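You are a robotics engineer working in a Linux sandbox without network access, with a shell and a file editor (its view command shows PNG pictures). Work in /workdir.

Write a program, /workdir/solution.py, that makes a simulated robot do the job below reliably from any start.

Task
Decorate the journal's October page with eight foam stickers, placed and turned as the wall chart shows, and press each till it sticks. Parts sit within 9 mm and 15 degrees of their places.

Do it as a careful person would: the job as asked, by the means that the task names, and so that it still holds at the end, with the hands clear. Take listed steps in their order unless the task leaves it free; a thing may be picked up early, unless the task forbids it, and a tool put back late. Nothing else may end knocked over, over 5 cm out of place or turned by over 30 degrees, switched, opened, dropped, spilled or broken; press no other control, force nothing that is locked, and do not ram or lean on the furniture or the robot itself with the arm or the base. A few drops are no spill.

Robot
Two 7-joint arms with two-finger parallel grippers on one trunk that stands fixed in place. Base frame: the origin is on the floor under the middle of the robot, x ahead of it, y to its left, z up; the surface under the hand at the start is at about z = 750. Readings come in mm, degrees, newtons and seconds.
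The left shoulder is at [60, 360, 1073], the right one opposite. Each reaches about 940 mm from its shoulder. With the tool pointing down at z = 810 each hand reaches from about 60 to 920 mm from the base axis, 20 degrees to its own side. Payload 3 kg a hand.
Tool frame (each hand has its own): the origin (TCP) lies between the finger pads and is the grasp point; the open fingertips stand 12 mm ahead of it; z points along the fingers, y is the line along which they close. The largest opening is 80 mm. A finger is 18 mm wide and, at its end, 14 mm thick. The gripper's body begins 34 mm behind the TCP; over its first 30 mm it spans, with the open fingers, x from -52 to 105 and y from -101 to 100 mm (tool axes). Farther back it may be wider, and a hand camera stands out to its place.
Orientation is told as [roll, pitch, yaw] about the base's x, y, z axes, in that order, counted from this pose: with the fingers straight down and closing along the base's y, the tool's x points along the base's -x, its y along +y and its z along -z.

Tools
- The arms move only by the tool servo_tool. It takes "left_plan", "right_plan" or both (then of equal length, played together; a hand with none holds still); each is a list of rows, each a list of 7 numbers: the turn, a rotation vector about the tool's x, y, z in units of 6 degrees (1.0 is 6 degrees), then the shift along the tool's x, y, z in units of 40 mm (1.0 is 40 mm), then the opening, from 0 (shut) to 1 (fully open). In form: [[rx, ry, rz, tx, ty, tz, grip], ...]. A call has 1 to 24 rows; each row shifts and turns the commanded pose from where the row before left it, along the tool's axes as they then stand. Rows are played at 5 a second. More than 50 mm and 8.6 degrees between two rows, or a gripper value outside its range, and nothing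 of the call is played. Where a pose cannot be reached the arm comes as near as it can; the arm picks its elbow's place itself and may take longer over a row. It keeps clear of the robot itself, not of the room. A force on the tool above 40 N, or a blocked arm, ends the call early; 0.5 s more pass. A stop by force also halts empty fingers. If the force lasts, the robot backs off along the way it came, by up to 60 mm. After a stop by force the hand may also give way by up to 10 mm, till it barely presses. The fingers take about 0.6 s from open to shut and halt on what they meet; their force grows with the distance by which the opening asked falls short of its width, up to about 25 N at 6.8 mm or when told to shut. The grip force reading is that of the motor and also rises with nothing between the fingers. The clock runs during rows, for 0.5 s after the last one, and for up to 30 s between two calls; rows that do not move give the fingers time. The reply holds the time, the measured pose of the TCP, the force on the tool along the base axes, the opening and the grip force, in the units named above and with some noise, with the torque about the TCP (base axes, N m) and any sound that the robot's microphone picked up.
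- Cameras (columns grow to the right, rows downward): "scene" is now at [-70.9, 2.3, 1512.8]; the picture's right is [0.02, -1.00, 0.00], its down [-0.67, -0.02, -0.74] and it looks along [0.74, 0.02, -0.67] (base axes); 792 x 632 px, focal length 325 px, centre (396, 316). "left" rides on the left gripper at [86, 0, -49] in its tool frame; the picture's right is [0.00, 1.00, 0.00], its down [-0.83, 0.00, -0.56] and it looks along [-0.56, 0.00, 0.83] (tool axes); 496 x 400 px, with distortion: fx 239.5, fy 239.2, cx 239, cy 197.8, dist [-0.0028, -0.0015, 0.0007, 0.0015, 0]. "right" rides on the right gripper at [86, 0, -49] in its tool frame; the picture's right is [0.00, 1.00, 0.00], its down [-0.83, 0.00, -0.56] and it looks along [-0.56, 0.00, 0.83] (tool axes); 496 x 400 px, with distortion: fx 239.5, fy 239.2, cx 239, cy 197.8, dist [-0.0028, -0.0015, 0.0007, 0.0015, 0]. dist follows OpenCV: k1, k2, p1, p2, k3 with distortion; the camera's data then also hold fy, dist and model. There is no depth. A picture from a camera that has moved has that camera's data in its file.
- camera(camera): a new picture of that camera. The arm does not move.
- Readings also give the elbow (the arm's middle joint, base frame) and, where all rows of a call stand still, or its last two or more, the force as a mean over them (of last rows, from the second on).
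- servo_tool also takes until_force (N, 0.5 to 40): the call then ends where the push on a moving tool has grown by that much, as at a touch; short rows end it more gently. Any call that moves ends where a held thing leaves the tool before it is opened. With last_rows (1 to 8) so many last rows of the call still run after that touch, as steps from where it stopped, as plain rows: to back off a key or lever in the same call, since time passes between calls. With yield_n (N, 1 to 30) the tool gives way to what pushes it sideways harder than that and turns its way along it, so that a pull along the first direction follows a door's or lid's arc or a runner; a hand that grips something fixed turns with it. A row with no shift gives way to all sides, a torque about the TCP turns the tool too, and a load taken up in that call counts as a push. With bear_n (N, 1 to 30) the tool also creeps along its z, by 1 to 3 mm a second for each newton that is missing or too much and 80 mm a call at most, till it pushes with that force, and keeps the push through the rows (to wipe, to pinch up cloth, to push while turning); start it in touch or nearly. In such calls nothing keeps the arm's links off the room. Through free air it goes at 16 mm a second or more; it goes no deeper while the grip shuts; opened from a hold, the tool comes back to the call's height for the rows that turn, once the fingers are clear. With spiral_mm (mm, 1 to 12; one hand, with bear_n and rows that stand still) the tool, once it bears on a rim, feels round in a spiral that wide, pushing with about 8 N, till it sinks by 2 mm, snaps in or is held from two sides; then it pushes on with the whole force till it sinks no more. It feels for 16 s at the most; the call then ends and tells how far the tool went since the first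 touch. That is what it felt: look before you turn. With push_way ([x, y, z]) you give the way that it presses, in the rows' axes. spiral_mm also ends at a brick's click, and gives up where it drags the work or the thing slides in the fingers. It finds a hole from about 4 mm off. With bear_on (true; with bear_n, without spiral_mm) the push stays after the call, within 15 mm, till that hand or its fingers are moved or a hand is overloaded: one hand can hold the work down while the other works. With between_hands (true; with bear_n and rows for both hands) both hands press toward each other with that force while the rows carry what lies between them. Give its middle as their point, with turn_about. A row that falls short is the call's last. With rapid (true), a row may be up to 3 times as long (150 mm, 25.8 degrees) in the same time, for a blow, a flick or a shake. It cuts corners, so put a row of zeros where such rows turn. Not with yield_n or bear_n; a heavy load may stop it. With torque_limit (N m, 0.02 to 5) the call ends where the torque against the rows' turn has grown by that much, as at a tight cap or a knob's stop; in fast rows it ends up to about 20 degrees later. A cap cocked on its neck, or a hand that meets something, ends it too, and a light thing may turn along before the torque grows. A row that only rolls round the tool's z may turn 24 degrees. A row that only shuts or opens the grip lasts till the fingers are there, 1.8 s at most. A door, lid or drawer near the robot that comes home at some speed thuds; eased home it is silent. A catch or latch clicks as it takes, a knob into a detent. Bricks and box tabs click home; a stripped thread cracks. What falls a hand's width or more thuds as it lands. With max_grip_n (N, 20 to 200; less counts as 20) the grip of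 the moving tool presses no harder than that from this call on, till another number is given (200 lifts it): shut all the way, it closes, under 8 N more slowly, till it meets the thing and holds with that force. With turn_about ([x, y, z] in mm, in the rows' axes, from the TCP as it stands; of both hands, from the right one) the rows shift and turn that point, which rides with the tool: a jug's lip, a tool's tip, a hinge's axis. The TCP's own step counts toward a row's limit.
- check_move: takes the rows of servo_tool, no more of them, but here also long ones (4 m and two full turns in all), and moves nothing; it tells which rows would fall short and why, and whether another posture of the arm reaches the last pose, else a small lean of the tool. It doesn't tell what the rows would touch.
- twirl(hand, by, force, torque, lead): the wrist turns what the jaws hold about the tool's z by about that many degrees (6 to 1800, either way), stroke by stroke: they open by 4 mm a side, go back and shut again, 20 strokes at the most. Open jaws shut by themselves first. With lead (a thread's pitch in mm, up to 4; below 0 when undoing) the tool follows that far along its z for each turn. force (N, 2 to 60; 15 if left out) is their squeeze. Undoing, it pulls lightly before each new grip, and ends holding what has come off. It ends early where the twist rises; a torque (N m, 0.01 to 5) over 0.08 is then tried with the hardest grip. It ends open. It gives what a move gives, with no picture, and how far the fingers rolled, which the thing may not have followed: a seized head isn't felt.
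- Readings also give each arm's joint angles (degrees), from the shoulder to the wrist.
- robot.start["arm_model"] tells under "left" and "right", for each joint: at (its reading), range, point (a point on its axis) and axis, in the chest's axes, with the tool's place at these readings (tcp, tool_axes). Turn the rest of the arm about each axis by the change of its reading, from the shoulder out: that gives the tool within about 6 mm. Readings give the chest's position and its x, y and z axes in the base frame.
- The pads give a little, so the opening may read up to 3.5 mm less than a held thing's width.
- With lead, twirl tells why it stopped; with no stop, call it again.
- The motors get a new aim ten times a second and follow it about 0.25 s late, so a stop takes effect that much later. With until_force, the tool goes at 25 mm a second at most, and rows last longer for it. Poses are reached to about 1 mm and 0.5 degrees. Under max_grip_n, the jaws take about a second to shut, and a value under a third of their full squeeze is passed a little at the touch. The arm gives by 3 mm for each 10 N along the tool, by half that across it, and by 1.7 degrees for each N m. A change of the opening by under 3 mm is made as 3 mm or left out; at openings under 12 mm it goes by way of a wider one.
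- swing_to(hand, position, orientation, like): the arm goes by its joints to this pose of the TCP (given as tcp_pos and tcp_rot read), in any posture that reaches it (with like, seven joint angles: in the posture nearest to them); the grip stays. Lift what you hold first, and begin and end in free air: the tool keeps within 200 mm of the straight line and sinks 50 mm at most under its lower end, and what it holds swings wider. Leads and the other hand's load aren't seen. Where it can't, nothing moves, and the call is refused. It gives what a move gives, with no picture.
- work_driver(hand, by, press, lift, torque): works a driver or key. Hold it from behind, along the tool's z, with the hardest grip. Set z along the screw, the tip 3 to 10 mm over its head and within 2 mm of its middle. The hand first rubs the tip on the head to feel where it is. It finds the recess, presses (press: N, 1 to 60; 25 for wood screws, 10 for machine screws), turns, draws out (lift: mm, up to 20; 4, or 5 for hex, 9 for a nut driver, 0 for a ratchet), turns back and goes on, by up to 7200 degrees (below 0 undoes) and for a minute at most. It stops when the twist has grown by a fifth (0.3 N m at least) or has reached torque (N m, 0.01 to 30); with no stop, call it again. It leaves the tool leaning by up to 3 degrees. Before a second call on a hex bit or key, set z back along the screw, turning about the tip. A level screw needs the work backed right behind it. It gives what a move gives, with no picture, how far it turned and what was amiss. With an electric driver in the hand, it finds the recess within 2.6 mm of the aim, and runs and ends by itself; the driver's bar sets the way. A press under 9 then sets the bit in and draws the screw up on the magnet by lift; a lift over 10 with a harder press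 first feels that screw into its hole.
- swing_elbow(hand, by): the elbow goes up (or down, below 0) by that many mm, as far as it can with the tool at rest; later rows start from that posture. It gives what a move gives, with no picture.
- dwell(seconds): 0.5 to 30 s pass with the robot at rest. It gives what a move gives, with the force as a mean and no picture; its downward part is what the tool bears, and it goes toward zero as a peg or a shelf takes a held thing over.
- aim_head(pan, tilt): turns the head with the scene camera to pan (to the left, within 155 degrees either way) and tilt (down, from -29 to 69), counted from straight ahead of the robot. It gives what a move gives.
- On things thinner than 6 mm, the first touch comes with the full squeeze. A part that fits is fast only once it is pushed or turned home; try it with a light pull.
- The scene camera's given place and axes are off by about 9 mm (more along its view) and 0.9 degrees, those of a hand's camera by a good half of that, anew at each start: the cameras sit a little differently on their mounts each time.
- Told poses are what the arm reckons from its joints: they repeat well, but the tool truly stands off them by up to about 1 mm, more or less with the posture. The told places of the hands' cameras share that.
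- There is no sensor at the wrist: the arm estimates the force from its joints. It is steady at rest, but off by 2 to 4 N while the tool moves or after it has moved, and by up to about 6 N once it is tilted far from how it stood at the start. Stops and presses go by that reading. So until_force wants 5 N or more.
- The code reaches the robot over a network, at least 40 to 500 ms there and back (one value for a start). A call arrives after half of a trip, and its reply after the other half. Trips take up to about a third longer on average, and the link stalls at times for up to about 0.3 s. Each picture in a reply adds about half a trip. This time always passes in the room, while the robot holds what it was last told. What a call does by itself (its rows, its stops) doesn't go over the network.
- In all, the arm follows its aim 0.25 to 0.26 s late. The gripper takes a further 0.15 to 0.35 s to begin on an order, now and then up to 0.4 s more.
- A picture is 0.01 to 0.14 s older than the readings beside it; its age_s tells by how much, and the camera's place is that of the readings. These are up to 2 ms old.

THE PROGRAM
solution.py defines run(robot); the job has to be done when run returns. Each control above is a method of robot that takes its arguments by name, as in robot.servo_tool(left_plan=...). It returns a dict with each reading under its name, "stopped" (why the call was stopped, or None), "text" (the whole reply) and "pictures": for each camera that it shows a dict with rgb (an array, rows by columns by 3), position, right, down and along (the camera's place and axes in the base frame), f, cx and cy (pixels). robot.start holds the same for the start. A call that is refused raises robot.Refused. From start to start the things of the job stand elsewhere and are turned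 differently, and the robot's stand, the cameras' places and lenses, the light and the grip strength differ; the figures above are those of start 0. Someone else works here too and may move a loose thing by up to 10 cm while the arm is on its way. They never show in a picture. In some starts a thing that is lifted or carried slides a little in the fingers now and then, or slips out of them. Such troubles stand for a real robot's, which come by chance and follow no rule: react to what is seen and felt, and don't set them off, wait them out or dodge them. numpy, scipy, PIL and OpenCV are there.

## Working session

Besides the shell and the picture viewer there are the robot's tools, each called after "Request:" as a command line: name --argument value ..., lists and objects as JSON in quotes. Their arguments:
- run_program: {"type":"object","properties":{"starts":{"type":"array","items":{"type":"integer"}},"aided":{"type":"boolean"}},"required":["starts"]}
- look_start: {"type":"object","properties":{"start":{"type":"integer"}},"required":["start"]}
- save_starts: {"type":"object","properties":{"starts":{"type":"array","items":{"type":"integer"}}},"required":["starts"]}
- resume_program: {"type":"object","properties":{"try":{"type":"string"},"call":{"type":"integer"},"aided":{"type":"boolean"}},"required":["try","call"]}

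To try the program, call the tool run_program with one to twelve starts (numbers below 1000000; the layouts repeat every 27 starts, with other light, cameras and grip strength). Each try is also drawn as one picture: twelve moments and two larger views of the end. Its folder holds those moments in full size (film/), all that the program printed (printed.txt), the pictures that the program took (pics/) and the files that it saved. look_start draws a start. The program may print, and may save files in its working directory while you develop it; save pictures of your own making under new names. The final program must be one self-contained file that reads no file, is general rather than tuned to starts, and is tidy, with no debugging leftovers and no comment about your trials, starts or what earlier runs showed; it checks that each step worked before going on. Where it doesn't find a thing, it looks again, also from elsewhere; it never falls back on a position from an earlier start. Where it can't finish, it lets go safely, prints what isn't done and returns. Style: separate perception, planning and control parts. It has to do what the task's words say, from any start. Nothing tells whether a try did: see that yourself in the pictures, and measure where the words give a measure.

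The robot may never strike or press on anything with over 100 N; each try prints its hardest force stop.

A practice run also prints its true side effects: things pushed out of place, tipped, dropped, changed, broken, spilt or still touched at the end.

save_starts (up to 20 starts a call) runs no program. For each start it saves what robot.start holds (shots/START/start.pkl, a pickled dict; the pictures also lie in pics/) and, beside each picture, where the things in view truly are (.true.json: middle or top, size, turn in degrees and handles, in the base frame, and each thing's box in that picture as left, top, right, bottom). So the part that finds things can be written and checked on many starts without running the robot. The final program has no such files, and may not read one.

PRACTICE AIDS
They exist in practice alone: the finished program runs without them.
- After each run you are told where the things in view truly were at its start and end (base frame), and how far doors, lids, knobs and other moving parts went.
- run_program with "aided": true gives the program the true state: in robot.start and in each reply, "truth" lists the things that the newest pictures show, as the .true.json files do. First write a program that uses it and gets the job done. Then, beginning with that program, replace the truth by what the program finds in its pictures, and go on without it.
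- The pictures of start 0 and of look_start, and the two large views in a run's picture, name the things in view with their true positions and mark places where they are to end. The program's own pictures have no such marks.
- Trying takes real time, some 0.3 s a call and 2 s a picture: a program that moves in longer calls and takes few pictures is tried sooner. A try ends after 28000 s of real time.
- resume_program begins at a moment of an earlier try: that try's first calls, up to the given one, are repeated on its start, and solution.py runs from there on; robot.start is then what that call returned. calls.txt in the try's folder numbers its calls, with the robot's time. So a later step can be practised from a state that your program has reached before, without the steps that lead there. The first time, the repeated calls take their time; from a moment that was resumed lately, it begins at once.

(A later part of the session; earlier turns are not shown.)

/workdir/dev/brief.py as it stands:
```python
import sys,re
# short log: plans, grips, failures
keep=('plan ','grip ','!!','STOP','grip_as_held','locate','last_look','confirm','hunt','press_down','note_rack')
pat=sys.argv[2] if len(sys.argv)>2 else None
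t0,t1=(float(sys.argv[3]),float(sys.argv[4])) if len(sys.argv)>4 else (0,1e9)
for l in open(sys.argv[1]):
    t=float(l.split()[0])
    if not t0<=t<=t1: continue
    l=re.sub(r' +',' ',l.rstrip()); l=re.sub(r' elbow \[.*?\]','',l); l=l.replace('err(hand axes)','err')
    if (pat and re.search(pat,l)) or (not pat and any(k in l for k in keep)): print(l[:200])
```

```bash
cd /workdir && python3 dev/brief.py runs/034_start2017/log.txt "confirm|locate|plan|!!|grip |feel_down|hunt" 184 560 | cut -c1-200; echo; python3 dev/brief.py runs/034_start3000/log.txt "confirm|locate|plan|!!|grip |feel_down|hunt" 66 388 | cut -c1-200
```

```text
 184.0 c98 locate ice lolly -> (677.0 128.4 761.0 4.1) off [0.68 4.13] TRUE (676.9 130.5 761.0 4.0) tilt 0 err [ 1.6 -1.2] 0
 189.7 c100 locate donut -> (724.3 -58.2 782.0 -14.8) off [233.51 14.78] TRUE (724.5 -58.7 782.0 -15.0) tilt 0 err [-0.2 -0.6] 0
 189.7 c100 plan [5.51 [[3.99 right <x-0.5 y-0.2 yaw114 t0 d0.0 o28.7 w28.7 c0.3>] (540.8 158.8 761.0 -0.0)]]
 214.7 c106 feel_down [540.8 158.8 769. -0. 0. ] 4.00 4.50 -> True right pose [540.8 159.2 768. 0.1 -0.1] F [-1.5 1.6 1.8] open 15.0 asked 15.0 sq 0.0 z1189
 230.1 c113 feel_down [725.2 -59.9 789.7 99.1 0. ] 11.00 -> False right pose [724.9 -60.4 790.7 99.1 -0.2] F [-1.8 1.1 -0.3] open 38.0 asked 37.7 sq 0.0 z1166
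 233.7 c115 grip 28.70 4.50 -> True right pose [725. -60.4 790.8 99.1 -0.2] F [-1.9 1.2 -0.1] open 24.5 asked 24.2 sq 2.9 z1166
 238.1 c117 !! transfer Failure the right arm was stopped: stopped in row 10 (right hand): the held thing left the tool; the commanded pose is now the measured one
 246.6 c122 hunt donut
 256.6 c131 confirm relief (643.5 -65.1 754.0 -109.6) -> [(643.7 -63.6 754.0 -109.7) [View View]]
 256.6 c131 locate donut -> (643.7 -63.6 754.0 -109.7) off [239.40 109.66] TRUE back [642.0, -64.0, 752.0] yaw -19.0 tilt 180
 256.6 c131 plan [2.17 [[2.17 right <x2.7 y-1.7 yaw126 t-8 d0.0 o34.1 w34.1 c1.7>] None]]
 278.9 c138 feel_down [638.7 -66.4 763.1 16.5 -8. ] 28.00 4.50 -> True right pose [639.6 -66.4 762.4 16.6 -7.9] F [-2.2 1.9 1.2] open 44.0 asked 43.1 sq 0.1 z1240
 284.6 c141 grip 34.11 4.50 -> False right pose [639.6 -66.3 762.5 16.6 -7.9] F [-2.3 2. 0.8] open 26.2 asked 26.4 sq 0.1 z1240
 284.6 c141 !! pick Failure the fingers didn't get hold of it
 284.6 c141 !! transfer Failure the fingers didn't get hold of it
 294.6 c146 hunt donut
 306.8 c155 confirm relief (692.5 -24.1 754.0 10.1) -> [(693.4 -23.0 754.0 10.9) [View View]]
 306.8 c155 locate donut -> (693.4 -23.0 754.0 10.9) off [195.29 10.95]
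 306.8 c155 plan [98.66 [[98.66 right <x-1.5 y-4.7 yaw78 t-14 d0.0 o31.1 w28.6 c4.0>] None]]
 306.8 c155 !! transfer Impasse no grip on it is within reach and clear of other things
 311.9 c158 locate donut -> (693.3 -22.9 754.0 10.7) off [195.15 10.70]
 311.9 c158 plan [94.80 [[94.80 right <x-1.5 y-4.7 yaw78 t-14 d0.0 o31.1 w28.6 c4.0>] None]]
 332.0 c170 feel_down [693.3 -29.7 763.8 89. -14. ] 28.00 4.50 -> True right pose [694. -29.9 791. 89.1 -13.9] F [-1.5 0.5 0.4] open 40.0 asked 40.1 sq 0.2 z1181
 332.0 c170 !! pick Failure a finger came down on something
 332.0 c170 !! transfer Failure a finger came down on something
 341.3 c175 hunt donut
 361.4 c185 confirm relief (694.4 -24.8 754.0 10.5) -> [(694.8 -22.5 754.0 11.0) [View View]]
 361.4 c185 locate donut -> (694.8 -22.5 754.0 11.0) off [194.79 11.00]
 361.4 c185 plan [101.15 [[101.15 right <x-1.5 y-4.7 yaw78 t-14 d0.0 o31.1 w28.6 c6.4>] None]]
 381.7 c197 feel_down [693.3 -29.7 763.8 88.1 -14. ] 28.00 4.50 -> True right pose [693.7 -29.7 790.8 88. -13.8] F [-0.7 2. -0.2] open 40.0 asked 40.1 sq 0.0 z1189
 381.7 c197 !! pick Failure a finger came down on something
 381.7 c197 !! transfer Failure a finger came down on something
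 392.3 c203 hunt donut
 412.5 c213 confirm relief (694.5 -24.9 754.0 10.4) -> [(694.7 -22.7 754.0 11.0) [View View]]
 412.5 c213 locate donut -> (694.7 -22.7 754.0 11.0) off [195.03 11.07]
 412.5 c213 plan [104.25 [[104.25 right <x-1.5 y-4.7 yaw78 t-14 d0.0 o31.1 w28.6 c8.8>] None]]
 431.8 c224 feel_down [693.5 -29.7 763.8 88.7 -14. ] 28.00 4.50 -> True right pose [694.4 -30.2 790.7 89. -13.8] F [-1.3 0.7 0.1] open 40.0 asked 40.1 sq 0.1 z1194
 431.8 c224 !! pick Failure a finger came down on something
 431.8 c224 !! transfer Failure a finger came down on something
 441.1 c229 hunt donut
 461.5 c239 confirm relief (694.5 -25.0 754.0 10.8) -> [(694.9 -22.7 754.0 10.7) [View View]]
 461.5 c239 locate donut -> (694.9 -22.7 754.0 10.7) off [195.04 10.72]
 461.5 c239 plan [107.52 [[107.52 right <x-1.5 y-4.7 yaw78 t-14 d0.0 o31.1 w28.6 c11.2>] None]]
 480.9 c250 feel_down [693.5 -29.8 763.8 88.2 -14. ] 28.00 4.50 -> True right pose [694.7 -29.7 790.7 87.9 -14. ] F [-0.8 0.3 1.4] open 40.0 asked 40.1 sq 0.0 z1200
 480.9 c250 !! pick Failure a finger came down on something
 480.9 c250 !! transfer Failure a finger came down on something
 490.2 c255 hunt donut
 510.1 c265 confirm relief (694.4 -24.8 754.0 10.5) -> [(694.6 -22.5 754.0 10.5) [View View]]
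 510.1 c265 locate donut -> (694.6 -22.5 754.0 10.5) off [194.79 10.54]
 510.1 c265 plan [108.45 [[108.45 right <x-1.5 y-4.7 yaw78 t-14 d0.0 o31.1 w28.6 c13.6>] None]]
 528.6 c276 feel_down [693.4 -30.5 763.8 88.4 -14. ] 28.00 4.50 -> True right pose [694.1 -30.4 790.4 88.4 -14.1] F [-1.3 0.6 1.6] open 40.0 asked 40.1 sq 0.2 z1206
 528.6 c276 !! pick Failure a finger came down on something
 528.6 c276 !! transfer Failure a finger came down on something
 537.8 c281 hunt donut
 557.6 c291 confirm relief (694.6 -25.3 754.0 10.1) -> [(694.5 -22.6 754.0 10.7) [View View]]
 557.6 c291 locate donut -> (694.5 -22.6 754.0 10.7) off [194.88 10.79]

 78.0 c50 locate macaron -> (877.4 -113.0 782.0 0.7) off [331.79 0.19] TRUE (878.5 -114.0 782.0 0.0) tilt 0 err [ 1.5 -0.3] 1
 78.0 c50 plan [7.24 [[7.24 right <x-11.7 y0.0 yaw0 t-25 d2.5 o26.6 w22.5 c5.3>] None]]
 96.5 c56 feel_down [ 863.1 -112.1 791.2 0.9 -25. ] 11.00 -> False right pose [ 863. -111.8 790.9 0.7 -25. ] F [ 0. 2.1 -0.1] open 36.0 asked 35.6 sq 0.1 z1069
 101.4 c58 grip 22.48 6.00 -> False right pose [ 863.1 -111.9 791. 0.7 -25. ] F [0.2 2. 0. ] open 12.8 asked 13.3 sq 0.0 z1069
 101.4 c58 !! pick Failure the fingers didn't get hold of it
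 101.4 c58 !! transfer Failure the fingers didn't get hold of it
 116.1 c64 hunt macaron
 128.2 c73 confirm tint (873.9 -113.9 782.0 -4.6) -> [(874.0 -113.5 782.0 -4.7) [View View]]
 128.2 c73 locate macaron -> (874.0 -113.5 782.0 -4.7) off [329.41 5.18] TRUE (875.5 -113.9 782.0 -5.0) tilt 0 err [1.5 0.4] 0
 128.2 c73 plan [8.12 [[8.12 right <x-13.0 y0.0 yaw180 t32 d2.5 o26.6 w22.4 c6.6>] None]]
 141.2 c79 feel_down [ 861.9 -112.1 791.4 175.2 32. ] 11.00 -> False right pose [ 862.3 -111.9 790.6 175.4 32.3] F [1.5 1.5 0.5] open 36.0 asked 35.6 sq 0.1 z1069
 144.4 c80 grip 22.43 6.00 -> True right pose [ 862.2 -112.4 790.6 175.4 32.3] F [1.4 1.5 0.2] open 17.6 asked 16.4 sq 9.2 z1070
 152.6 c85 !! transfer Failure dropped on purpose
 161.2 c90 hunt macaron
 173.1 c99 confirm tint (767.8 -151.1 774.7 -51.2 lean -1 42) -> [(768.3 -150.5 773.4 -50.9 lean -1 41) [View View]]
 173.1 c99 locate macaron -> (768.3 -150.5 775.9 -50.9 lean -1 41) off [281.69 51.38] TRUE (767.9 -152.0 774.0 -44.0) tilt 40 err [-0.7 -1.4] -7
 173.1 c99 plan [20.50 [[17.61 right <x0.3 y-0.2 yaw54 t0 d0.0 o46.3 w42.0 c10.3>] (538.9 94.0 761.0 0.5)]]
 194.7 c105 feel_down [ 780.3 -150.5 772. 3.1 0. ] 28.00 4.50 -> True right pose [ 780.5 -149.8 770.7 2.8 0. ] F [-1.2 0.7 5.2] open 55.6 asked 55.3 sq 0.0 z1110
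 199.7 c107 grip 42.02 4.50 -> False right pose [ 780.4 -150. 770.8 2.8 0. ] F [0.9 1. 0.4] open 33.7 asked 34.3 sq 0.0 z1110
 199.7 c107 !! pick Failure the fingers didn't get hold of it
 199.7 c107 !! transfer Failure the fingers didn't get hold of it
 208.1 c112 hunt macaron
 227.5 c119 confirm relief (952.7 -150.9 723.3 2.6 lean -3 46) -> [None []]
 229.8 c122 confirm relief (902.7 -57.7 810.3 -179.7 lean -1 -32) -> [None []]
 243.5 c132 confirm relief (700.6 77.7 754.0 95.5 lean 12 11) -> [None [View View]]
 248.6 c138 confirm relief (696.3 81.5 761.0 89.7) -> [None [View View]]
 263.4 c150 confirm relief (710.3 -356.9 782.0 -89.4) -> [None [View View]]
 268.4 c156 confirm relief (659.5 -433.0 754.0 90.1) -> [None [View View]]
 268.4 c156 !! hunt Impasse it wasn't found
 268.4 c156 !! locate Impasse it wasn't found
 273.4 c159 hunt macaron
 285.2 c168 confirm tint (767.5 -145.8 774.6 -77.3 lean -13 64) -> [(767.8 -145.5 770.9 -76.4 lean -13 63) [View View]]
 285.2 c168 locate macaron -> (767.8 -145.5 774.7 -76.4 lean -13 63) off [277.24 76.84] TRUE (767.6 -146.6 773.0 -75.0) tilt 62 err [ 0.6 -0.9] -1
 285.2 c168 plan [13.40 [[10.11 right <x1.2 y1.4 yaw84 t0 d0.0 o50.1 w43.7 c1.8>] (538.9 94.0 761.0 0.5)]]
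 305.6 c174 feel_down [ 781.1 -143.9 772. 7.6 0. ] 28.00 4.50 -> True right pose [ 780.8 -143.7 770.4 7.5 -0. ] F [-0.1 0. -0.1] open 58.7 asked 59.1 sq 0.0 z1115
 310.6 c176 grip 43.72 4.50 -> False right pose [ 780.8 -143.6 770.5 7.5 -0. ] F [-0.1 -0. -0.2] open 35.6 asked 36.0 sq 0.0 z1115
 310.6 c176 !! pick Failure the fingers didn't get hold of it
 310.6 c176 !! transfer Failure the fingers didn't get hold of it
 320.4 c181 hunt macaron
 340.9 c191 confirm relief (870.8 -88.4 838.9 -84.1 lean -2 -28) -> [None [View View]]
 346.1 c197 confirm relief (897.1 -91.6 805.4 96.5 lean -2 -46) -> [None [View View]]
 359.4 c207 confirm relief (685.7 72.8 761.0 -177.8) -> [None [View View]]
 364.8 c213 confirm relief (688.9 70.4 754.0 -177.4) -> [None [View View]]
 381.2 c226 confirm relief (660.9 -432.3 764.0 90.0) -> [None [View View]]
 386.1 c232 confirm relief (670.3 -420.6 782.0 90.1) -> [None [View View]]
 386.1 c232 !! hunt Impasse it wasn't found
 386.1 c232 !! locate Impasse it wasn't found
```

```bash
cd /workdir && cat dev/picof.py dev/pics_between.py dev/mont.py; cat dev/lib.py | head -70
```

```text
import sys,glob,os
# picof.py rundir call...  -> picture files of these camera calls
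d=sys.argv[1]
calls=[int(l.split()[0]) for l in open(d+'/calls.txt') if l.split()[-1]=='camera']
pics=sorted((f for f in glob.glob(d+'/pics/*.png') if '/000_' not in f),key=lambda f:int(os.path.basename(f).split('_')[0]))
print(' '.join(pics[calls.index(int(c))] for c in sys.argv[2:]))
import sys,glob,os
d=sys.argv[1]; t0,t1=map(float,sys.argv[2:4])
L=[l.split() for l in open(d+'/calls.txt') if l.split()[-1]=='camera']
pics=sorted((f for f in glob.glob(d+'/pics/*.png') if '/000_' not in f),key=lambda f:int(os.path.basename(f).split('_')[0]))
for l,f in zip(L,pics):
    t=float([x for x in l[1:] if x.replace('.','').isdigit()][0])
    if t0<=t<=t1: print(f, *( [t] if len(sys.argv)>4 else []))
import sys, pickle, cv2, numpy as np
def load(p):
    if p.endswith('.pkl'): return cv2.cvtColor(pickle.load(open(p,'rb'))['rgb'], cv2.COLOR_RGB2BGR)
    return cv2.imread(p)
out, cols, sc = sys.argv[1], int(sys.argv[2]), float(sys.argv[3])
ims=[]
for p in sys.argv[4:]:
    im=load(p)
    if im.shape[:2]==(400,496): im=im[::-1,::-1]
    im=cv2.resize(im,None,fx=sc,fy=sc,interpolation=cv2.INTER_CUBIC if sc>=1 else cv2.INTER_AREA)
    cv2.putText(im,p.split('/')[-1],(4,14),0,0.45,(0,255,255),1)
    ims.append(im)
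H=max(i.shape[0] for i in ims); W=max(i.shape[1] for i in ims)
rows=(len(ims)+cols-1)//cols
g=np.zeros((rows*H,cols*W,3),np.uint8)
for k,i in enumerate(ims): g[k//cols*H:k//cols*H+i.shape[0],k%cols*W:k%cols*W+i.shape[1]]=i
cv2.imwrite(out,g)
import glob, pickle, sys
exec(''.join(open(f).read() for f in sorted(glob.glob('/workdir/parts/p*.py'))))
STARTS=(0,2,3,6,8,9,10,14,19,21,24,28)
NAMES=['ice cream','donut','ice lolly','macaron','strawberry','cupcake','cheesecake','chocolate cake']
def oldview(f,hand,mount=np.zeros(4)):
    p=pickle.load(open(f,'rb')); L=p['last']
    R=Rotation.from_euler('xyz',L[hand+'_tcp_rot'],degrees=True).as_matrix()@np.diag([-1.,1,-1])
    v=View(p,L[hand+'_grip_width'],mount); v.truth={t['name']:t for t in p['truth'] or []}
    return v
def chart_of(s):
    for t in (s,s+4,0):
        if t not in STARTS: continue
        v=oldview(f'/workdir/runs/010_start{t}/chartC.pkl','left'); c=find_chart_frame(v)
        if c is not None: return v,c,read_chart(v,c)
np.set_printoptions(linewidth=200,suppress=True,precision=2)
def newview(f,mount=np.zeros(4)):
    p,tcp,axes,op,truth,pose=pickle.load(open(f,'rb'))
    v=View(p,op,mount); v.truth={t['name']:t for t in truth or []}; v.pose=pose; return v
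import json
def picview(f,opening=80.,mount=np.zeros(4)):
    p=json.load(open(f[:-4]+'.json')); p['rgb']=cv2.imread(f)[...,::-1]
    C=np.array([p['right'],p['down'],p['along']]); s,c=np.sin(np.radians(34.2)),np.cos(np.radians(34.2))
    axes=C.T@np.array([[0,1,0],[-c,0,-s],[-s,0,c]])
    v=View(p,opening,mount)
    v.pose=np.r_[v.tcp,bearing(axes[:2,1])-90,np.degrees(np.arcsin(axes[2,0]))]; return v
def run_chart(d):
    """mounts and chart of a run folder"""
    M={}; chart=None
    for h in HANDS:
        for f in [f for f in sorted(glob.glob(f'{d}/pics/*_{h}.png')) if '/000_' not in f][:8]:
            v=picview(f)
            if v.pose[4]>-40: break
            if h not in M:
                mk={s:pad_marks(v,s) for s in (-1,1)}; m=measure_mount(v,mk) if all(mk.values()) else None
                if m is not None: M[h]=m
            if h=='left' and v.tcp[0]>800 and chart is None:
                c=find_chart_frame(v); chart=read_chart(v,c) if c is not None else None
        M.setdefault(h,np.zeros(4))
    return M,chart
def run_pics(d):
    import os
    return sorted((f for f in glob.glob(d+'/pics/*.png') if '/000_' not in f),key=lambda f:int(os.path.basename(f).split('_')[0]))
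def run_mounts(d):
    import re
    return {m.group(1):np.array(m.group(2).split(),float) for m in (re.search(r'calibrate (\w+) -> None \[([^\]]*)\]',l) for l in open(d+'/log.txt')) if m}
def run_points(d):
    M=run_mounts(d); P=[]
    for h in HANDS:
        V=[v for v in (picview(f,80,M[h]) for f in run_pics(d)[:30] if f.endswith(h+'.png')) if abs(v.pose[4]-10)<1.5 and v.pose[2]>1000 and abs(v.pose[3])<2][:5]
        P.append(stereo_points(V))
    return np.concatenate(P)
def run_looks(d):
    """call -> (file, hand, opening, truth), for the looks after the chart"""
    T=[json.loads(l) for l in open(d+'/truth.txt')]; P=run_pics(d)
    cams=[f for f in P if not f.endswith('_scene.png')]
    return {t[0]:(f,*t[1:]) for t,f in zip(T[::-1][:-5],cams[::-1])}
def look_view(L,c,M):
    f,hand,op,truth=L[c]; assert f.endswith(hand+'.png'); v=picview(f,op,M[hand]); v.truth=truth; v.file=f; return v
def run_stickers(d):
    """chart from the four averaged frames"""
    M=run_mounts(d); fs=[f for f in run_pics(d)[:16] if f.endswith('left.png')]; V=[picview(f,80,M['left']) for f in fs]
    for i in range(len(V)-3):
        if np.linalg.norm(V[i].tcp-V[i+3].tcp)<1:
            v=View({**V[i].picture,'rgb':np.mean([w.rgb for w in V[i:i+4]],0)},80,M['left']); c=find_chart_frame(v)
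            if c is not None and (r:=read_chart(v,c)): return r
def timed_pics(d):
    cam=[float(l.split()[1]) for l in open(d+'/calls.txt') if l.split()[-1]=='camera']
    return list(zip(cam,run_pics(d)))
def grouped_views(d,M,t0=0,t1=1e9,last=None):
    """looks between two times, frames from one pose averaged"""
```

```bash
cd /workdir && python3 dev/pics_between.py runs/034_start2017 250 308 1; F=$(python3 dev/pics_between.py runs/034_start2017 250 308); set -- $F; python3 dev/mont.py view/m.png 3 1 $1 $5 $7 $8 ${10} ${12}; python3 dev/brief.py runs/034_start2017/log.txt "." 256 296 | cut -c1-200
```

```text
runs/034_start2017/pics/158_right.png 254.6
runs/034_start2017/pics/159_right.png 254.8
runs/034_start2017/pics/161_right.png 256.8
runs/034_start2017/pics/162_right.png 257.0
runs/034_start2017/pics/167_right.png 269.7
runs/034_start2017/pics/179_right.png 294.8
runs/034_start2017/pics/181_right.png 297.9
runs/034_start2017/pics/182_right.png 298.2
runs/034_start2017/pics/185_right.png 304.0
runs/034_start2017/pics/186_right.png 304.3
runs/034_start2017/pics/188_right.png 307.0
runs/034_start2017/pics/189_right.png 307.2
 256.6 c131 confirm relief (643.5 -65.1 754.0 -109.6) -> [(643.7 -63.6 754.0 -109.7) [View View]]
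 256.6 c131 note_litter [View View] [643.7 -63.6] 80.00 -> None 149
 256.6 c131 locate donut -> (643.7 -63.6 754.0 -109.7) off [239.40 109.66] TRUE back [642.0, -64.0, 752.0] yaw -19.0 tilt 180
 256.6 c131 transfer donut 25.00
 256.6 c131 plan [2.17 [[2.17 right <x2.7 y-1.7 yaw126 t-8 d0.0 o34.1 w34.1 c1.7>] None]]
 256.6 c131 pick right donut <x2.7 y-1.7 yaw126 t-8 d0.0 o34.1 w34.1 c1.7>
 269.6 c135 last_look right donut [7.00 12.00] -> (641.2 -64.4 754.0 -109.5) TRUE back [642.0, -64.0, 752.0] yaw -19.0 tilt 180
 278.9 c138 feel_down [638.7 -66.4 763.1 16.5 -8. ] 28.00 4.50 -> True right pose [639.6 -66.4 762.4 16.6 -7.9] F [-2.2 1.9 1.2] open 44.0 asked 43.1 sq 0.1 z1240
 280.5 c139 STOP stopped in row 3 (right hand): the held thing left the tool; the comma right pose [639.6 -66.3 762.5 16.6 -7.9] F [-2.2 2. 1. ] open 19.8 asked 29.6 sq 0.1 z1240
 284.6 c141 grip 34.11 4.50 -> False right pose [639.6 -66.3 762.5 16.6 -7.9] F [-2.3 2. 0.8] open 26.2 asked 26.4 sq 0.1 z1240
 284.6 c141 !! pick Failure the fingers didn't get hold of it
 284.6 c141 !! transfer Failure the fingers didn't get hold of it
 284.6 c141 let_go
 294.6 c146 note_rack View (765.0 -120.6 778.0 -14.6) -> None (764.1 -121.1 778.0 -14.8) rails [-54.4 5.4 73.4]
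 294.6 c146 hunt donut
```

View /workdir/view/m.png

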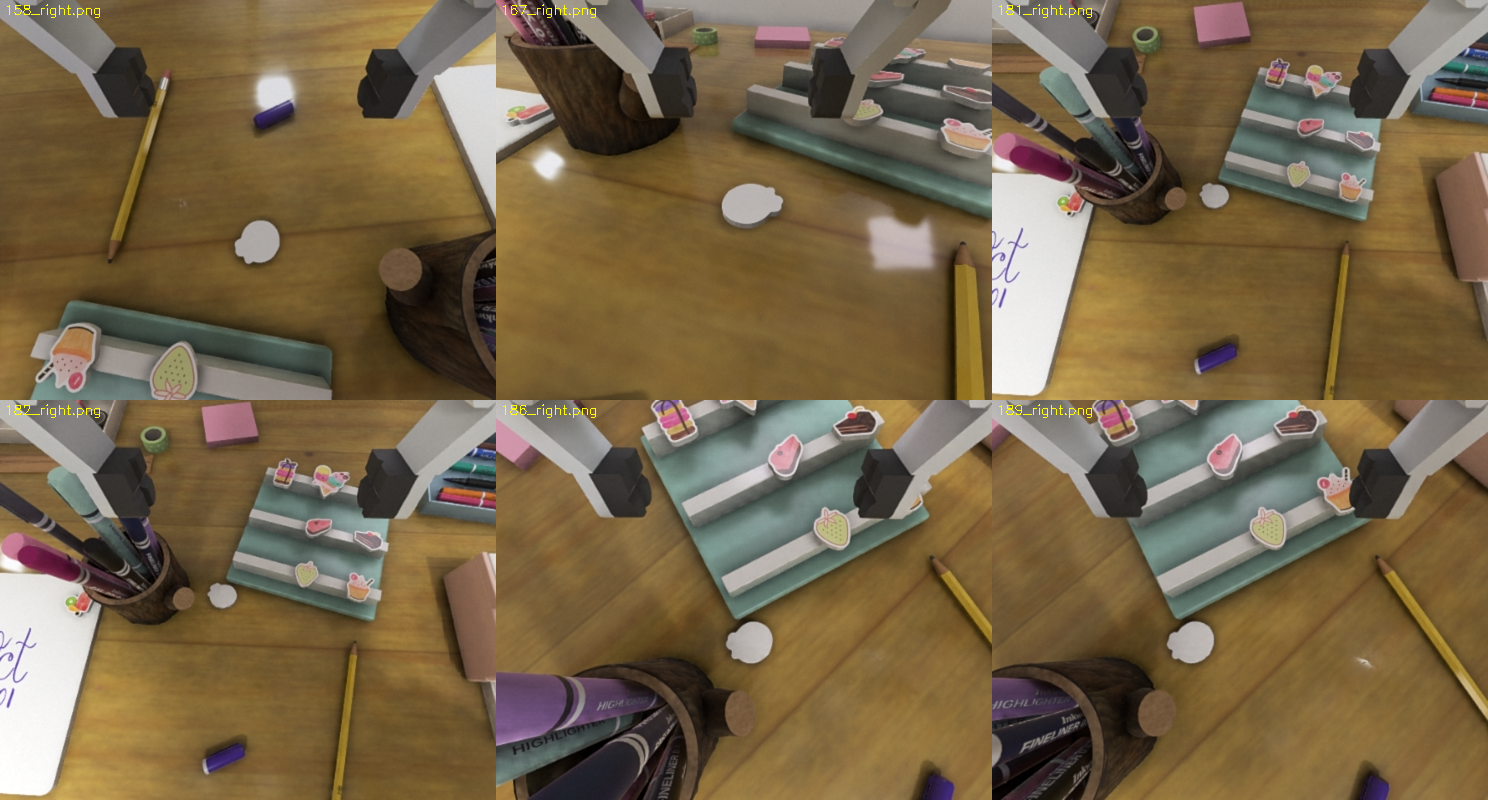

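```bash
cd /workdir && cat parts/p6*
```

```text
# ---------------------------------------------------------------------------------------------
# Planning: what the arms can reach and where they fit
# ---------------------------------------------------------------------------------------------

SHOULDER = {"left": np.array([60.0, 360.0, 1073.0]), "right": np.array([60.0, -360.0, 1073.0])}
PARKED = {"left": np.array([585.0, 570.0, 1030.0, 0.0, 0.0]),
          "right": np.array([585.0, -570.0, 1030.0, 0.0, 0.0])}
PARKED_JOINTS = [-22.0, 5.0, 0.0, 120.0, 0.0, 55.0, -22.0]
HANDS_APART = 290.0     # between the working hand and the parked one
MIDDLE_TWIST = {"left": -45.0, "right": 45.0}   # of the last joint's range, from the arm's plane
MOST_TWIST = 152.0
UPPER_ARM, FOREARM, FOREARM_KINK = 326.6, 392.8, 12.1
WRIST_HEIGHT, WRIST_OFFSET = 207.0, 88.0
LEAST_STRETCH, MOST_STRETCH = 300.0, 712.0      # from shoulder to wrist
TILTS = (0.0, 8.0, -8.0, 14.0, -14.0, 20.0, -20.0, 25.0, -25.0, 32.0, 40.0)
CARRY_Z = RAIL_Z + 34.0
HOVER = 35.0


def box_surface(low, high):
    spans = [np.linspace(a, b, int(np.ceil((b - a) / 16.0)) + 1) for a, b in zip(low, high)]
    points = np.array(list(product(*spans)))
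    return points[np.any((points == low) | (points == high), 1)]


# The hand's surface in tool axes: body, side box, camera and its stalk, flange, button housing.
HAND_POINTS = np.concatenate([
    box_surface((-23, -102, -108), (23, 102, -34)),
    box_surface((-52, -16, -80), (-28, 16, -45)),
    box_surface((74, -22, -84), (106, 22, -52)),
    box_surface((28, -5, -92), (76, 5, -78)),
    *(at_height(45.0 * heading(np.arange(0.0, 360.0, 20.0)), z) for z in (-105, -125, -145, -165)),
    box_surface((-36, -90, -160), (36, -45, -110)),
])
# The fingers with what they may hold, and their tips, which may pass closer over the rack.
FINGER_POINTS = box_surface((-22, -54, -34), (22, 54, -4))
TIP_POINTS = box_surface((-16, -54, TIP_REACH), (16, 54, TIP_REACH))


def subdivided(waypoints, most_mm, most_degrees):
    """Poses along straight legs between waypoints, the first left out."""
    poses = []
    for start, end in zip(waypoints, waypoints[1:]):
        count = max(np.linalg.norm((end - start)[:3]) / most_mm,
                    np.linalg.norm((end - start)[3:]) / most_degrees, 1)
        poses.extend(np.linspace(start, end, int(np.ceil(count)) + 1)[1:])
    return np.array(poses)


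def twist_of(hand, poses):
    return poses[..., 3] - bearing(poses[..., :2] - SHOULDER[hand][:2]) - MIDDLE_TWIST[hand]


def within_twist(hand, poses):
    """The same poses, with whole turns added to their yaw as the last joint needs them."""
    twist = twist_of(hand, poses)
    return poses + (wrapped(twist) - twist)[..., None] * [0, 0, 0, 1, 0]


def posture(hand, poses):
    """With the elbow up: the wrist's place, the forearm's direction, and the wrist's bend."""
    pointing = tool_axes(poses)[..., 2]
    above = poses[:, :3] - WRIST_HEIGHT * pointing
    forearm = level = unit((above - SHOULDER[hand]) * [1, 1, 0])
    for _ in range(3):
        ahead = forearm + 0.5 * level
        ahead = unit(ahead - np.sum(ahead * pointing, 1, keepdims=True) * pointing)
        wrist = above - WRIST_OFFSET * ahead
        span = wrist - SHOULDER[hand]
        stretch = np.linalg.norm(span, axis=1)
        cosine = (FOREARM ** 2 + stretch ** 2 - UPPER_ARM ** 2) / (2 * FOREARM * stretch)
        dip = (np.arccos(np.clip(cosine, -1, 1)) - np.arcsin(span[:, 2] / stretch)
               + np.radians(FOREARM_KINK))
        level = unit(span * [1, 1, 0])
        forearm = level * np.cos(dip)[:, None] - np.outer(np.sin(dip), [0, 0, 1])
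    return wrist, forearm, np.degrees(np.arcsin(np.sum(forearm * ahead, 1)))


def reach_costs(hand, poses):
    """0 for poses that are comfortably reached, infinite for those that aren't reached."""
    wrist, _, bend = posture(hand, poses)
    stretch = np.linalg.norm(wrist - SHOULDER[hand], axis=1)
    twist = np.abs(twist_of(hand, poses))
    apart = np.linalg.norm(poses[:, :2] - PARKED[hand][:2] * [1, -1], axis=1)
    excesses = [stretch - MOST_STRETCH + 22, LEAST_STRETCH + 22 - stretch, 15 - bend,
                twist - MOST_TWIST + 15, HANDS_APART + 22 - apart]
    cost = np.sum((np.maximum(excesses, 0) / 15) ** 2, 0)
    reached = (LEAST_STRETCH < stretch) & (stretch < MOST_STRETCH)
    reached &= (bend > -12) & (twist < MOST_TWIST) & (apart > HANDS_APART)
    return np.where(reached, cost, np.inf)


def clearances(hand, poses, obstacles, points=HAND_POINTS):
    """Least distance of hand, wrist and forearm from what stands on the desk."""
    axes = tool_axes(poses)
    surface = poses[:, None, :3] + points @ axes.transpose(0, 2, 1)
    wrist, forearm, _ = posture(hand, poses)
    balls = [(poses[:, :3] - WRIST_HEIGHT * axes[..., 2], 52), (wrist, 62),
             (wrist - 90 * forearm, 70), (wrist - 180 * forearm, 75)]
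    return np.min([obstacles.gap(surface).min(1)]
                  + [obstacles.gap(middle) - radius for middle, radius in balls], 0)


def travel_clearances(hand, poses, obstacles):
    """The same with the fingers, whose tips keep some more room over tall things."""
    tips = poses[:, None, :3] + TIP_POINTS @ tool_axes(poses).transpose(0, 2, 1)
    tips[..., 2] = np.maximum(tips[..., 2] - 18.0, RAIL_Z + 40.0)
    return np.minimum(clearances(hand, poses, obstacles, np.r_[HAND_POINTS, FINGER_POINTS]),
                      obstacles.gap(tips).min(1))


def pose_costs(hand, poses, obstacles, measure=clearances):
    cost = reach_costs(hand, poses)
    reached = np.isfinite(cost)
    gap = measure(hand, poses[reached], obstacles)
    cost[reached] += np.where(gap > 2, (np.maximum(18 - gap, 0) / 8) ** 3, np.inf)
    return cost


def approach_costs(hand, poses, obstacles):
    """The cost of poses that are come to from a little above."""
    cost = pose_costs(hand, poses, obstacles)
    fits = np.isfinite(cost)
    cost[fits] = np.maximum(cost[fits], pose_costs(hand, raised(poses[fits], 15.0), obstacles))
    return cost


def way_up(hand, pose, rise, obstacles):
    """A pose above another, a little aside if that keeps the hand clearer; and the way's gap."""
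    shifts = np.r_[[[0.0, 0.0]], min(0.4 * rise, 20.0) * heading(np.arange(0.0, 360.0, 45.0))]
    tops = raised(pose, rise) + np.pad(shifts, ((0, 0), (0, 3)))
    ways = np.linspace(pose, tops, 7)[1:]
    gaps = clearances(hand, ways.reshape(-1, 5), obstacles).reshape(ways.shape[:2])
    merit = np.minimum(gaps, 14.0).mean(0) - 0.5 * shifts.any(1)
    best = np.argmax(merit - np.minimum(reach_costs(hand, tops), 50.0))
    return tops[best], gaps[:, best].min()


def hover_over(hand, pose, obstacles):
    """Where the last look before a contact is taken: higher where the camera hangs low."""
    rise = max(HOVER - min(pose[4], 0.0), CARRY_Z + 6.0 - pose[2])
    return way_up(hand, pose, rise, obstacles)[0]


def room_below(poses, obstacles):
    """How far the TCP is from standing over anything taller than the rack."""
    return obstacles.gap(at_height(poses[:, :2], RAIL_Z + 25.0))


def level_route(hand, start, goal, obstacles, floor, margin, berth):
    """Waypoints up to a height, around what stands in the way, and down; or None.

    The hand keeps a margin from all things, and what it holds a berth from being over tall
    ones. Near an end of the route, it need not do better than that end itself.
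    """
    ends, gaps = zip(*(way_up(hand, end, max(floor - end[2], 0.0), obstacles)
                       for end in (start, goal)))
    own_gaps = clearances(hand, np.array([start, goal]), obstacles)
    if floor > CARRY_Z and np.any(gaps < np.minimum(own_gaps - 1.5, margin)):
        return None
    first, last = ends = np.array(ends)
    end_gaps = travel_clearances(hand, ends, obstacles)
    berth = min(berth, *room_below(ends, obstacles) - 1.5)
    strained = np.isinf(reach_costs(hand, ends))

    def passable(one, other):
        poses = subdivided([one, other], 15.0, 6.0)
        from_ends = np.linalg.norm(poses[:, None, :3] - ends[:, :3], axis=2)
        needed = np.minimum(margin, np.min(end_gaps - 1.5 + 0.1 * from_ends, 1))
        excused = np.any(from_ends[:, strained] < 100.0, 1)
        return (np.all(np.isfinite(reach_costs(hand, poses)) | excused)
                and room_below(poses, obstacles).min() >= berth
                and np.all(travel_clearances(hand, poses, obstacles) >= needed))

    if passable(first, last):
        return [first, last, goal]
    rings = (radius * heading(np.arange(0.0, 360.0, 45.0)) for radius in (60, 130, 210, 300))
    shifts = np.pad(np.r_[[[0.0, 0.0]], *rings], ((0, 0), (0, 3)))
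    exits = [pose for pose in first + shifts if passable(first, pose)]
    entries = [pose for pose in last + shifts if passable(pose, last)]
    routes = [[first, one, other, last, goal] for one, other in product(exits, entries)]
    routes.sort(key=lambda route: np.linalg.norm(np.diff(route, axis=0)[:, :3], axis=1).sum())
    return next((route for route in routes if passable(route[1], route[2])), None)


def plan_route(hand, start, goal, obstacles, carrying):
    """Waypoints from one pose to another, as low as the things on the desk allow."""
    berth, over_all = 12.0 if carrying else -np.inf, obstacles.highest + 60.0
    for limits in ((CARRY_Z, 25.0, berth), (CARRY_Z, 14.0, berth), (CARRY_Z + 40, 14.0, berth),
                   (over_all - 65, 14.0, berth), (over_all, 14.0, berth), (over_all, 14.0, -np.inf),
                   (CARRY_Z + 40, 5.0, -np.inf), (CARRY_Z, 5.0, -np.inf)):
        route = level_route(hand, start, goal, obstacles, *limits)
        if route:
            return route
    raise OutOfReach(f"the {hand} arm has no free way")


def aimed_poses(target, distance, yaws, tilts):
    """Poses whose camera has the target at this distance, in the part that no finger hides."""
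    poses = np.pad(grid(yaws, tilts).reshape(-1, 2), ((0, 0), (3, 0)))
    slant = np.radians(CAMERA_SLANT - 9.0 - poses[:, 4])
    sight = np.c_[heading(poses[:, 3]) * np.sin(slant)[:, None], -np.cos(slant)]
    poses[:, :3] = target - distance * sight - tool_axes(poses) @ CAMERA_AT
    return poses


def plan_view(hand, target, distance, obstacles, like, steadiness=0.3):
    """Cost and pose of a steep, clear view of a point, turned not far from a given pose."""
    yaws = like[3] + np.arange(-180.0, 180.0, 15.0)
    tilts = np.r_[like[4], np.arange(-15.0, 31.0, 10.0)]
    farther = np.array([1.0, 1.2, 1.45])
    poses = np.concatenate([aimed_poses(target, distance * by, yaws, tilts) for by in farther])
    poses = within_twist(hand, poses)
    cost = pose_costs(hand, poses, obstacles, travel_clearances)
    cost += np.repeat(4.0 * (farther - 1), len(poses) // len(farther))
    cost += ((CAMERA_SLANT - 9.0 - poses[:, 4]) / 30) ** 2
    cost += steadiness * np.abs(poses[:, 3:] - like[3:]) @ [1 / 60, 1 / 20]
    eyes = poses[:, :3] + tool_axes(poses) @ CAMERA_AT
    sight_lines = target + np.linspace(0.25, 0.95, 12)[:, None, None] * (eyes - target)
    cost += 3.0 * np.clip(1.0 - obstacles.gap(sight_lines).min(0) / 15.0, 0.0, 1.0)
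    cost[poses[:, 2] < target[2] + 50] = np.inf
    return cost.min(), poses[cost.argmin()]


# ---------------------------------------------------------------------------------------------
# Planning: how the fingers meet a sticker
# ---------------------------------------------------------------------------------------------

PICK_PLAY = 4.5      # between a finger that comes down and the sticker beside it
RELEASE_PLAY = 2.0   # the same when the finger leaves
SQUASH = 6.0         # the most by which the opening asked falls short of a sticker's width
DEPTHS = (0.0, 2.5, 5.0, 7.5)     # of the fingertips under a sticker that they take
LIFTS = (0.0, THICKNESS + 1.0)    # of fingertips that let go: on the page, or over neighbours
PAD_SWELL = 1.5      # by which a pad stands out behind its tip, where deep grips hold
POOR_HOLD = 20.0     # the cost of a grip that the sticker will hardly stay in
TOPPLING_TILT = 80.0
TOPPLING_Z = TABLE_Z + 56.0       # as low as the gripper's body then allows
STROKE = 175.0                    # the way of a hand that lets a sticker topple

# A contact: the TCP's place and the hand's yaw in the sticker's axes, the hand's tilt, how deep
# the fingers go under the sticker, the span that they must clear, and the sticker's width
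# between the pads.
CONTACT = np.dtype([(name, float) for name in
                    ("x", "y", "yaw", "tilt", "depth", "span", "width", "cost")])


def alone(contact):
    return np.rec.array([tuple(contact)], CONTACT)


def tip_span(tilt, height):
    """From where to where a finger reaches ahead of the TCP, up to a height over its tip."""
    angle = np.radians(np.maximum(np.abs(tilt), 1e-3))
    edge = FINGER_HALF_WIDTH * np.cos(angle) - TIP_REACH * np.sin(angle)
    near = edge - np.minimum(height / np.tan(angle), 2 * FINGER_HALF_WIDTH * np.cos(angle))
    far = edge + height * np.tan(angle)
    return np.where(tilt >= 0, [near, far], [-far, -near])


def tilt_cost(tilt):
    return (tilt / (22.0 if tilt > 0 else 16.0)) ** 2


def flanks(outline, yaw):
    """Functions for how far a sticker reaches to the left and to the right of a hand's heading."""
    ahead, left = turned(outline, -yaw).T
    order = np.roll(np.arange(len(ahead)), -ahead.argmin())
    split = ahead[order].argmax()
    sides = sorted((order[:split + 1], order[:split - 1:-1]), key=lambda side: -left[side].mean())
    return [lambda at, side=side, sign=sign: np.interp(at, ahead[side], sign * left[side])
            for side, sign in zip(sides, (1, -1))]


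def holding_costs(sides, swivelled, stations):
    """For pads at rows of stations along the flanks: how readily the sticker gets out of them."""
    bearing_at, slopes, lengths, width = [], [], [], 0.0
    for flank in sides:
        reach = flank(stations)
        dent = np.maximum(reach - reach.max(1, keepdims=True) + 2.0, 0)
        share = dent / dent.sum(1, keepdims=True)
        bearing_at.append(np.sum(share * stations, 1))
        slopes.append(np.sum(share * (flank(stations + 1) - flank(stations - 1)) / 2, 1))
        lengths.append(dent.mean(1) / 2.0 * np.ptp(stations[0]))
        width += reach.max(1)
    skew = (bearing_at[0] - bearing_at[1]) / np.maximum(width, 1.0)
    slide = np.maximum(np.abs(slopes[0] + skew), np.abs(slopes[1] - skew))
    narrowest = np.min([one(stations).max(1) + other(stations).max(1)
                        for one, other in swivelled], 0)
    cost = ((slide / 0.2) ** 2 + 1.85 * np.maximum(width - narrowest, 0)
            + 1.0 - np.max(lengths, 0) / 24 - np.min(lengths, 0) / 36)
    cost = (cost + ndimage.maximum_filter1d(cost, 5)) / 2    # the hand may be a little off
    return cost + 1.5 * np.maximum(cost - 2.0, 0) + (np.mean(bearing_at, 0) / 10) ** 2


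@lru_cache(maxsize=None)
def grip_contacts(side):
    """Edge grips all round a sticker: across its middle, and deep ones also toward its ends."""
    contacts, middles = [], np.arange(-18.0, 18.1, 1.5)
    across_middle, *toward_ends = (np.abs(middles - middle) <= reach for middle, reach in
                                   ((0, 6), (-10, 1), (10, 1), (-14, 1), (14, 1)))
    for yaw in np.arange(0.0, 360.0, 6.0):
        left, right = flanks(side.outline, yaw)
        swivelled = [flanks(side.outline, yaw + by) for by in (-10, -5, 5, 10)]
        ahead = turned(side.outline, -yaw)[:, 0]
        off_the_end = (middles < ahead.min() + 6.0) | (middles > ahead.max() - 6.0)
        for tilt, depth in product(TILTS, DEPTHS):
            # Where nothing supports an edge, only a pad that reaches under it can hold it.
            pad = np.linspace(*tip_span(tilt, depth - 1.0 if depth else 2.5), 13)
            tcps = middles - pad.mean()
            costs = holding_costs((left, right), swivelled, tcps[:, None] + pad)
            for part in [across_middle, *(toward_ends if depth else [])]:
                allowed = np.where(part & ~off_the_end, costs, np.inf)
                cost, tcp = allowed.min(), tcps[allowed.argmin()]
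                if depth and cost > (POOR_HOLD if part is across_middle else 12.0):
                    continue
                # A poor grip on a sticker that lies flat at least turns it toward a better one.
                cost = min(cost, POOR_HOLD + 0.2 * (cost - POOR_HOLD), 1.5 * POOR_HOLD)
                reaches = left(tcp + pad).max(), right(tcp + pad).max()
                aside = (reaches[0] - reaches[1]) / 2
                swept = tcp + np.linspace(*tip_span(tilt, depth + 4.5) + [-1.5, 1.5], 13)
                span = 2 * max(left(swept).max() - aside, right(swept).max() + aside)
                contacts.append((*turned([tcp, aside], yaw), yaw, tilt, depth,
                                 span + 2 * PAD_SWELL * (depth > 0), sum(reaches),
                                 cost + tilt_cost(tilt) + 0.04 * depth * (depth - 11.5)))
    return np.rec.array(contacts, CONTACT)


def press_contacts():
    """Ways to set the shut fingertips on a sticker's middle, or close to it."""
    ways = product(np.arange(0.0, 360.0, 6.0), TILTS, (0.0, -3.0, 3.0, -6.0, 6.0))
    return np.rec.array([(*turned([aside - tip_span(tilt, 0.5).mean(), 0.0], yaw), yaw, tilt,
                          0, 0, 0, tilt_cost(tilt) + (aside / 4.0) ** 2)
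                         for yaw, tilt, aside in ways], CONTACT)


def contact_poses(hand, contacts, place):
    """Poses of these contacts, with the fingertips level with the sticker's underside."""
    xy = place.outward(np.stack([contacts.x, contacts.y], -1))
    z = place.z - THICKNESS + tip_depth(contacts.tilt)
    poses = np.stack([xy[..., 0], xy[..., 1], z, place.turn + contacts.yaw, contacts.tilt], -1)
    return within_twist(hand, poses)


def finger_costs(contacts, poses, clutter, play):
    """Cost of bringing the fingertips close to low things, given as points on their tops."""
    tips = poses[:, 2:3] - tip_depth(poses[:, 4:])
    near = np.linalg.norm(clutter[:, :2] - poses[:, :2].mean(0), axis=1) < 70
    clutter = clutter[near & (clutter[:, 2] > tips.min() + 1.0)]
    ahead, left = np.moveaxis(turned(clutter[:, :2] - poses[:, None, :2], -poses[:, 3:4]), -1, 0)
    over_tips = clutter[:, 2] - tips
    back, front = tip_span(poses[:, 4:], np.maximum(over_tips, 0.0) + 0.5)
    inner = (contacts.width[:, None] - SQUASH) / 2
    outer = contacts.span[:, None] / 2 + play + FINGER_THICKNESS
    gaps = np.max([back - ahead, ahead - front, inner - np.abs(left), np.abs(left) - outer], 0)
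    gap = np.where(over_tips > 1.0, gaps, np.inf).min(1, initial=10.0)
    return np.where(gap > 0.5, (np.maximum(5.0 - gap, 0) / 2) ** 2, 40.0 - 5.0 * gap)


class Surroundings(NamedTuple):
    obstacles: Obstacles
    clutter: np.ndarray     # points on the tops of the low things that the fingers must keep off


def on_rail(place):
    return abs(place.z - RAIL_Z - THICKNESS) < 0.01


def picking_costs(hand, grips, place, around):
    """Only on a rail can the fingers reach under a sticker, which gives the surer hold."""
    if on_rail(place):
        cost = (grips.depth == 0) * (3.0 + (grips.tilt / 9.0) ** 2)
    else:
        cost = np.where(grips.depth == 0, 0.0, np.inf)
    poses = contact_poses(hand, grips, place)
    poses[:, 2] -= grips.depth
    fits = np.isfinite(cost)
    cost[fits] += approach_costs(hand, poses[fits], around.obstacles)
    fits = np.isfinite(cost)
    if fits.any():
        cost[fits] += finger_costs(grips[fits], poses[fits], around.clutter, PICK_PLAY)
    return cost


def leaning_costs(grips, place, level):
    """The cost of gripping a leaning sticker as if it lay at a level place.

    Both edges between the pads should stand well over the fingertips, and about equally high.
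    """
    if not place.lean:
        return np.zeros(len(grips))
    ahead = heading(place.turn + grips.yaw)
    pads = place.outward(np.c_[grips.x, grips.y]) + (ahead.T * tip_span(grips.tilt, 2.5).mean(0)).T
    half = turned(ahead, 90.0) * grips.width[:, None] / 2
    edges = np.array([place.face_height(pads + half), place.face_height(pads - half)])
    hold = edges.min(0) - level.z + THICKNESS
    slope = np.ptp(edges, axis=0) / grips.width
    cost = (np.maximum(5.5 - hold, 0) / 1.2) ** 2 + (slope / 0.15) ** 2
    return np.where(hold > 1.5, cost + (place.offset_from(level)[0] / 5.0) ** 2, np.inf)


def release_costs(grips, poses, around):
    """For each of the lifts: the cost of letting go there, with the fall that follows."""
    return np.array([finger_costs(grips, raised(poses, lift), around.clutter, RELEASE_PLAY)
                     + lift * (lift + 2 * grips.depth) / 30.0 for lift in LIFTS])


def laying_costs(hand, grips, place, around):
    poses = contact_poses(hand, grips, place)
    cost = approach_costs(hand, poses, around.obstacles)
    fits = np.isfinite(cost)
    if fits.any():
        cost[fits] += release_costs(grips[fits], poses[fits], around).min(0)
    return cost


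def toppling_costs(hand, grips, place):
    """A sticker doesn't get upright in a hand that took it with its camera raised."""
    twist = twist_of(hand, contact_poses(hand, grips, place))
    return np.where(grips.tilt <= 0, (twist / 100.0) ** 4, np.inf)


def upright_over(poses):
    """Where the hand is tilted before a stroke, and raised again after it."""
    return raised(poses, 60.0) * [1, 1, 1, 1, 0]


def plan_stroke(hand, start, spots, taken, obstacles):
    """The ends of a backward stroke with nearly level fingers over one of some spots.

    It runs across the arm's plane, which keeps the wrist off the table; and beside the things
    that have taken places there, but not so far from them that the table might end.
    """
    strokes, costs, things = [], [], cKDTree(taken)
    for spot, aside in product(spots, (-120, -105, -90, -75, -60, 60, 75, 90, 105, 120)):
        yaw = bearing(spot - SHOULDER[hand][:2]) + aside
        middle = within_twist(hand, np.r_[spot, TOPPLING_Z, yaw, TOPPLING_TILT])
        poses = middle + np.outer(np.linspace(-0.5, 0.5, 5), np.r_[STROKE * heading(yaw), 0, 0, 0])
        room, wrist = things.query(poses[1:, :2])[0], posture(hand, poses)[0][-1]
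        excesses = [70.0 - room.min(), room.max() - 170.0, 200.0 - wrist[0],
                    np.linalg.norm(wrist - SHOULDER[hand]) - MOST_STRETCH + 80.0,
                    np.abs(twist_of(hand, poses)).max() - 110.0, abs(abs(aside) - 90.0) / 3]
        strokes.append(poses[[0, -1]])
        costs.append(pose_costs(hand, np.r_[poses, upright_over(poses)], obstacles).max()
                     + np.sum((np.maximum(excesses, 0) / 15) ** 2)
                     + np.linalg.norm(poses[0, :2] - start[:2]) / 200)
    if not np.isfinite(min(costs)):
        raise Failure("there is no room to turn it over")
    return strokes[np.argmin(costs)]


class Choice(NamedTuple):
    cost: float
    hand: str
    contact: np.record


def cheapest(costs, contacts):
    """The best of the contacts, given their costs for each hand."""
    return min((Choice(cost.min(), hand, contacts[cost.argmin()]) for hand, cost in costs.items()),
               key=lambda choice: choice.cost)


def plan_transfer(grips, at_source, at_end, rests, around, relay_cost):
    """The cost of taking a sticker to its end, from each hand's costs there and at its source.

    With it comes the next move: a choice of grip and, where no grip suits both places, the
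    resting place on which the sticker is first laid, else None.
    """
    def leg(known, other_costs, rest, keep):
        choices = []
        for hand in HANDS:
            best = np.argsort(known[hand])[:keep]
            cost = known[hand][best] + other_costs(hand, grips[best], rest, around)
            choices.append(cheapest({hand: cost}, grips[best]))
        return min(choices, key=lambda choice: choice.cost)

    firsts = {hand: grips.cost + at_source[hand] for hand in HANDS}
    seconds = {hand: np.where(grips.depth, np.inf, grips.cost + at_end[hand]) for hand in HANDS}
    direct = cheapest({hand: firsts[hand] + at_end[hand] for hand in HANDS}, grips)
    total, best = direct.cost, (direct, None)
    least = relay_cost + sum(min(map(np.min, costs.values())) for costs in (firsts, seconds))
    for rest in rests:
        if total <= least + 0.3:
            break
        first = leg(firsts, laying_costs, rest, 40)
        cost = relay_cost + first.cost + leg(seconds, picking_costs, rest, 30).cost
        if cost < total:
            total, best = cost, (first, rest)
    return total, best
```

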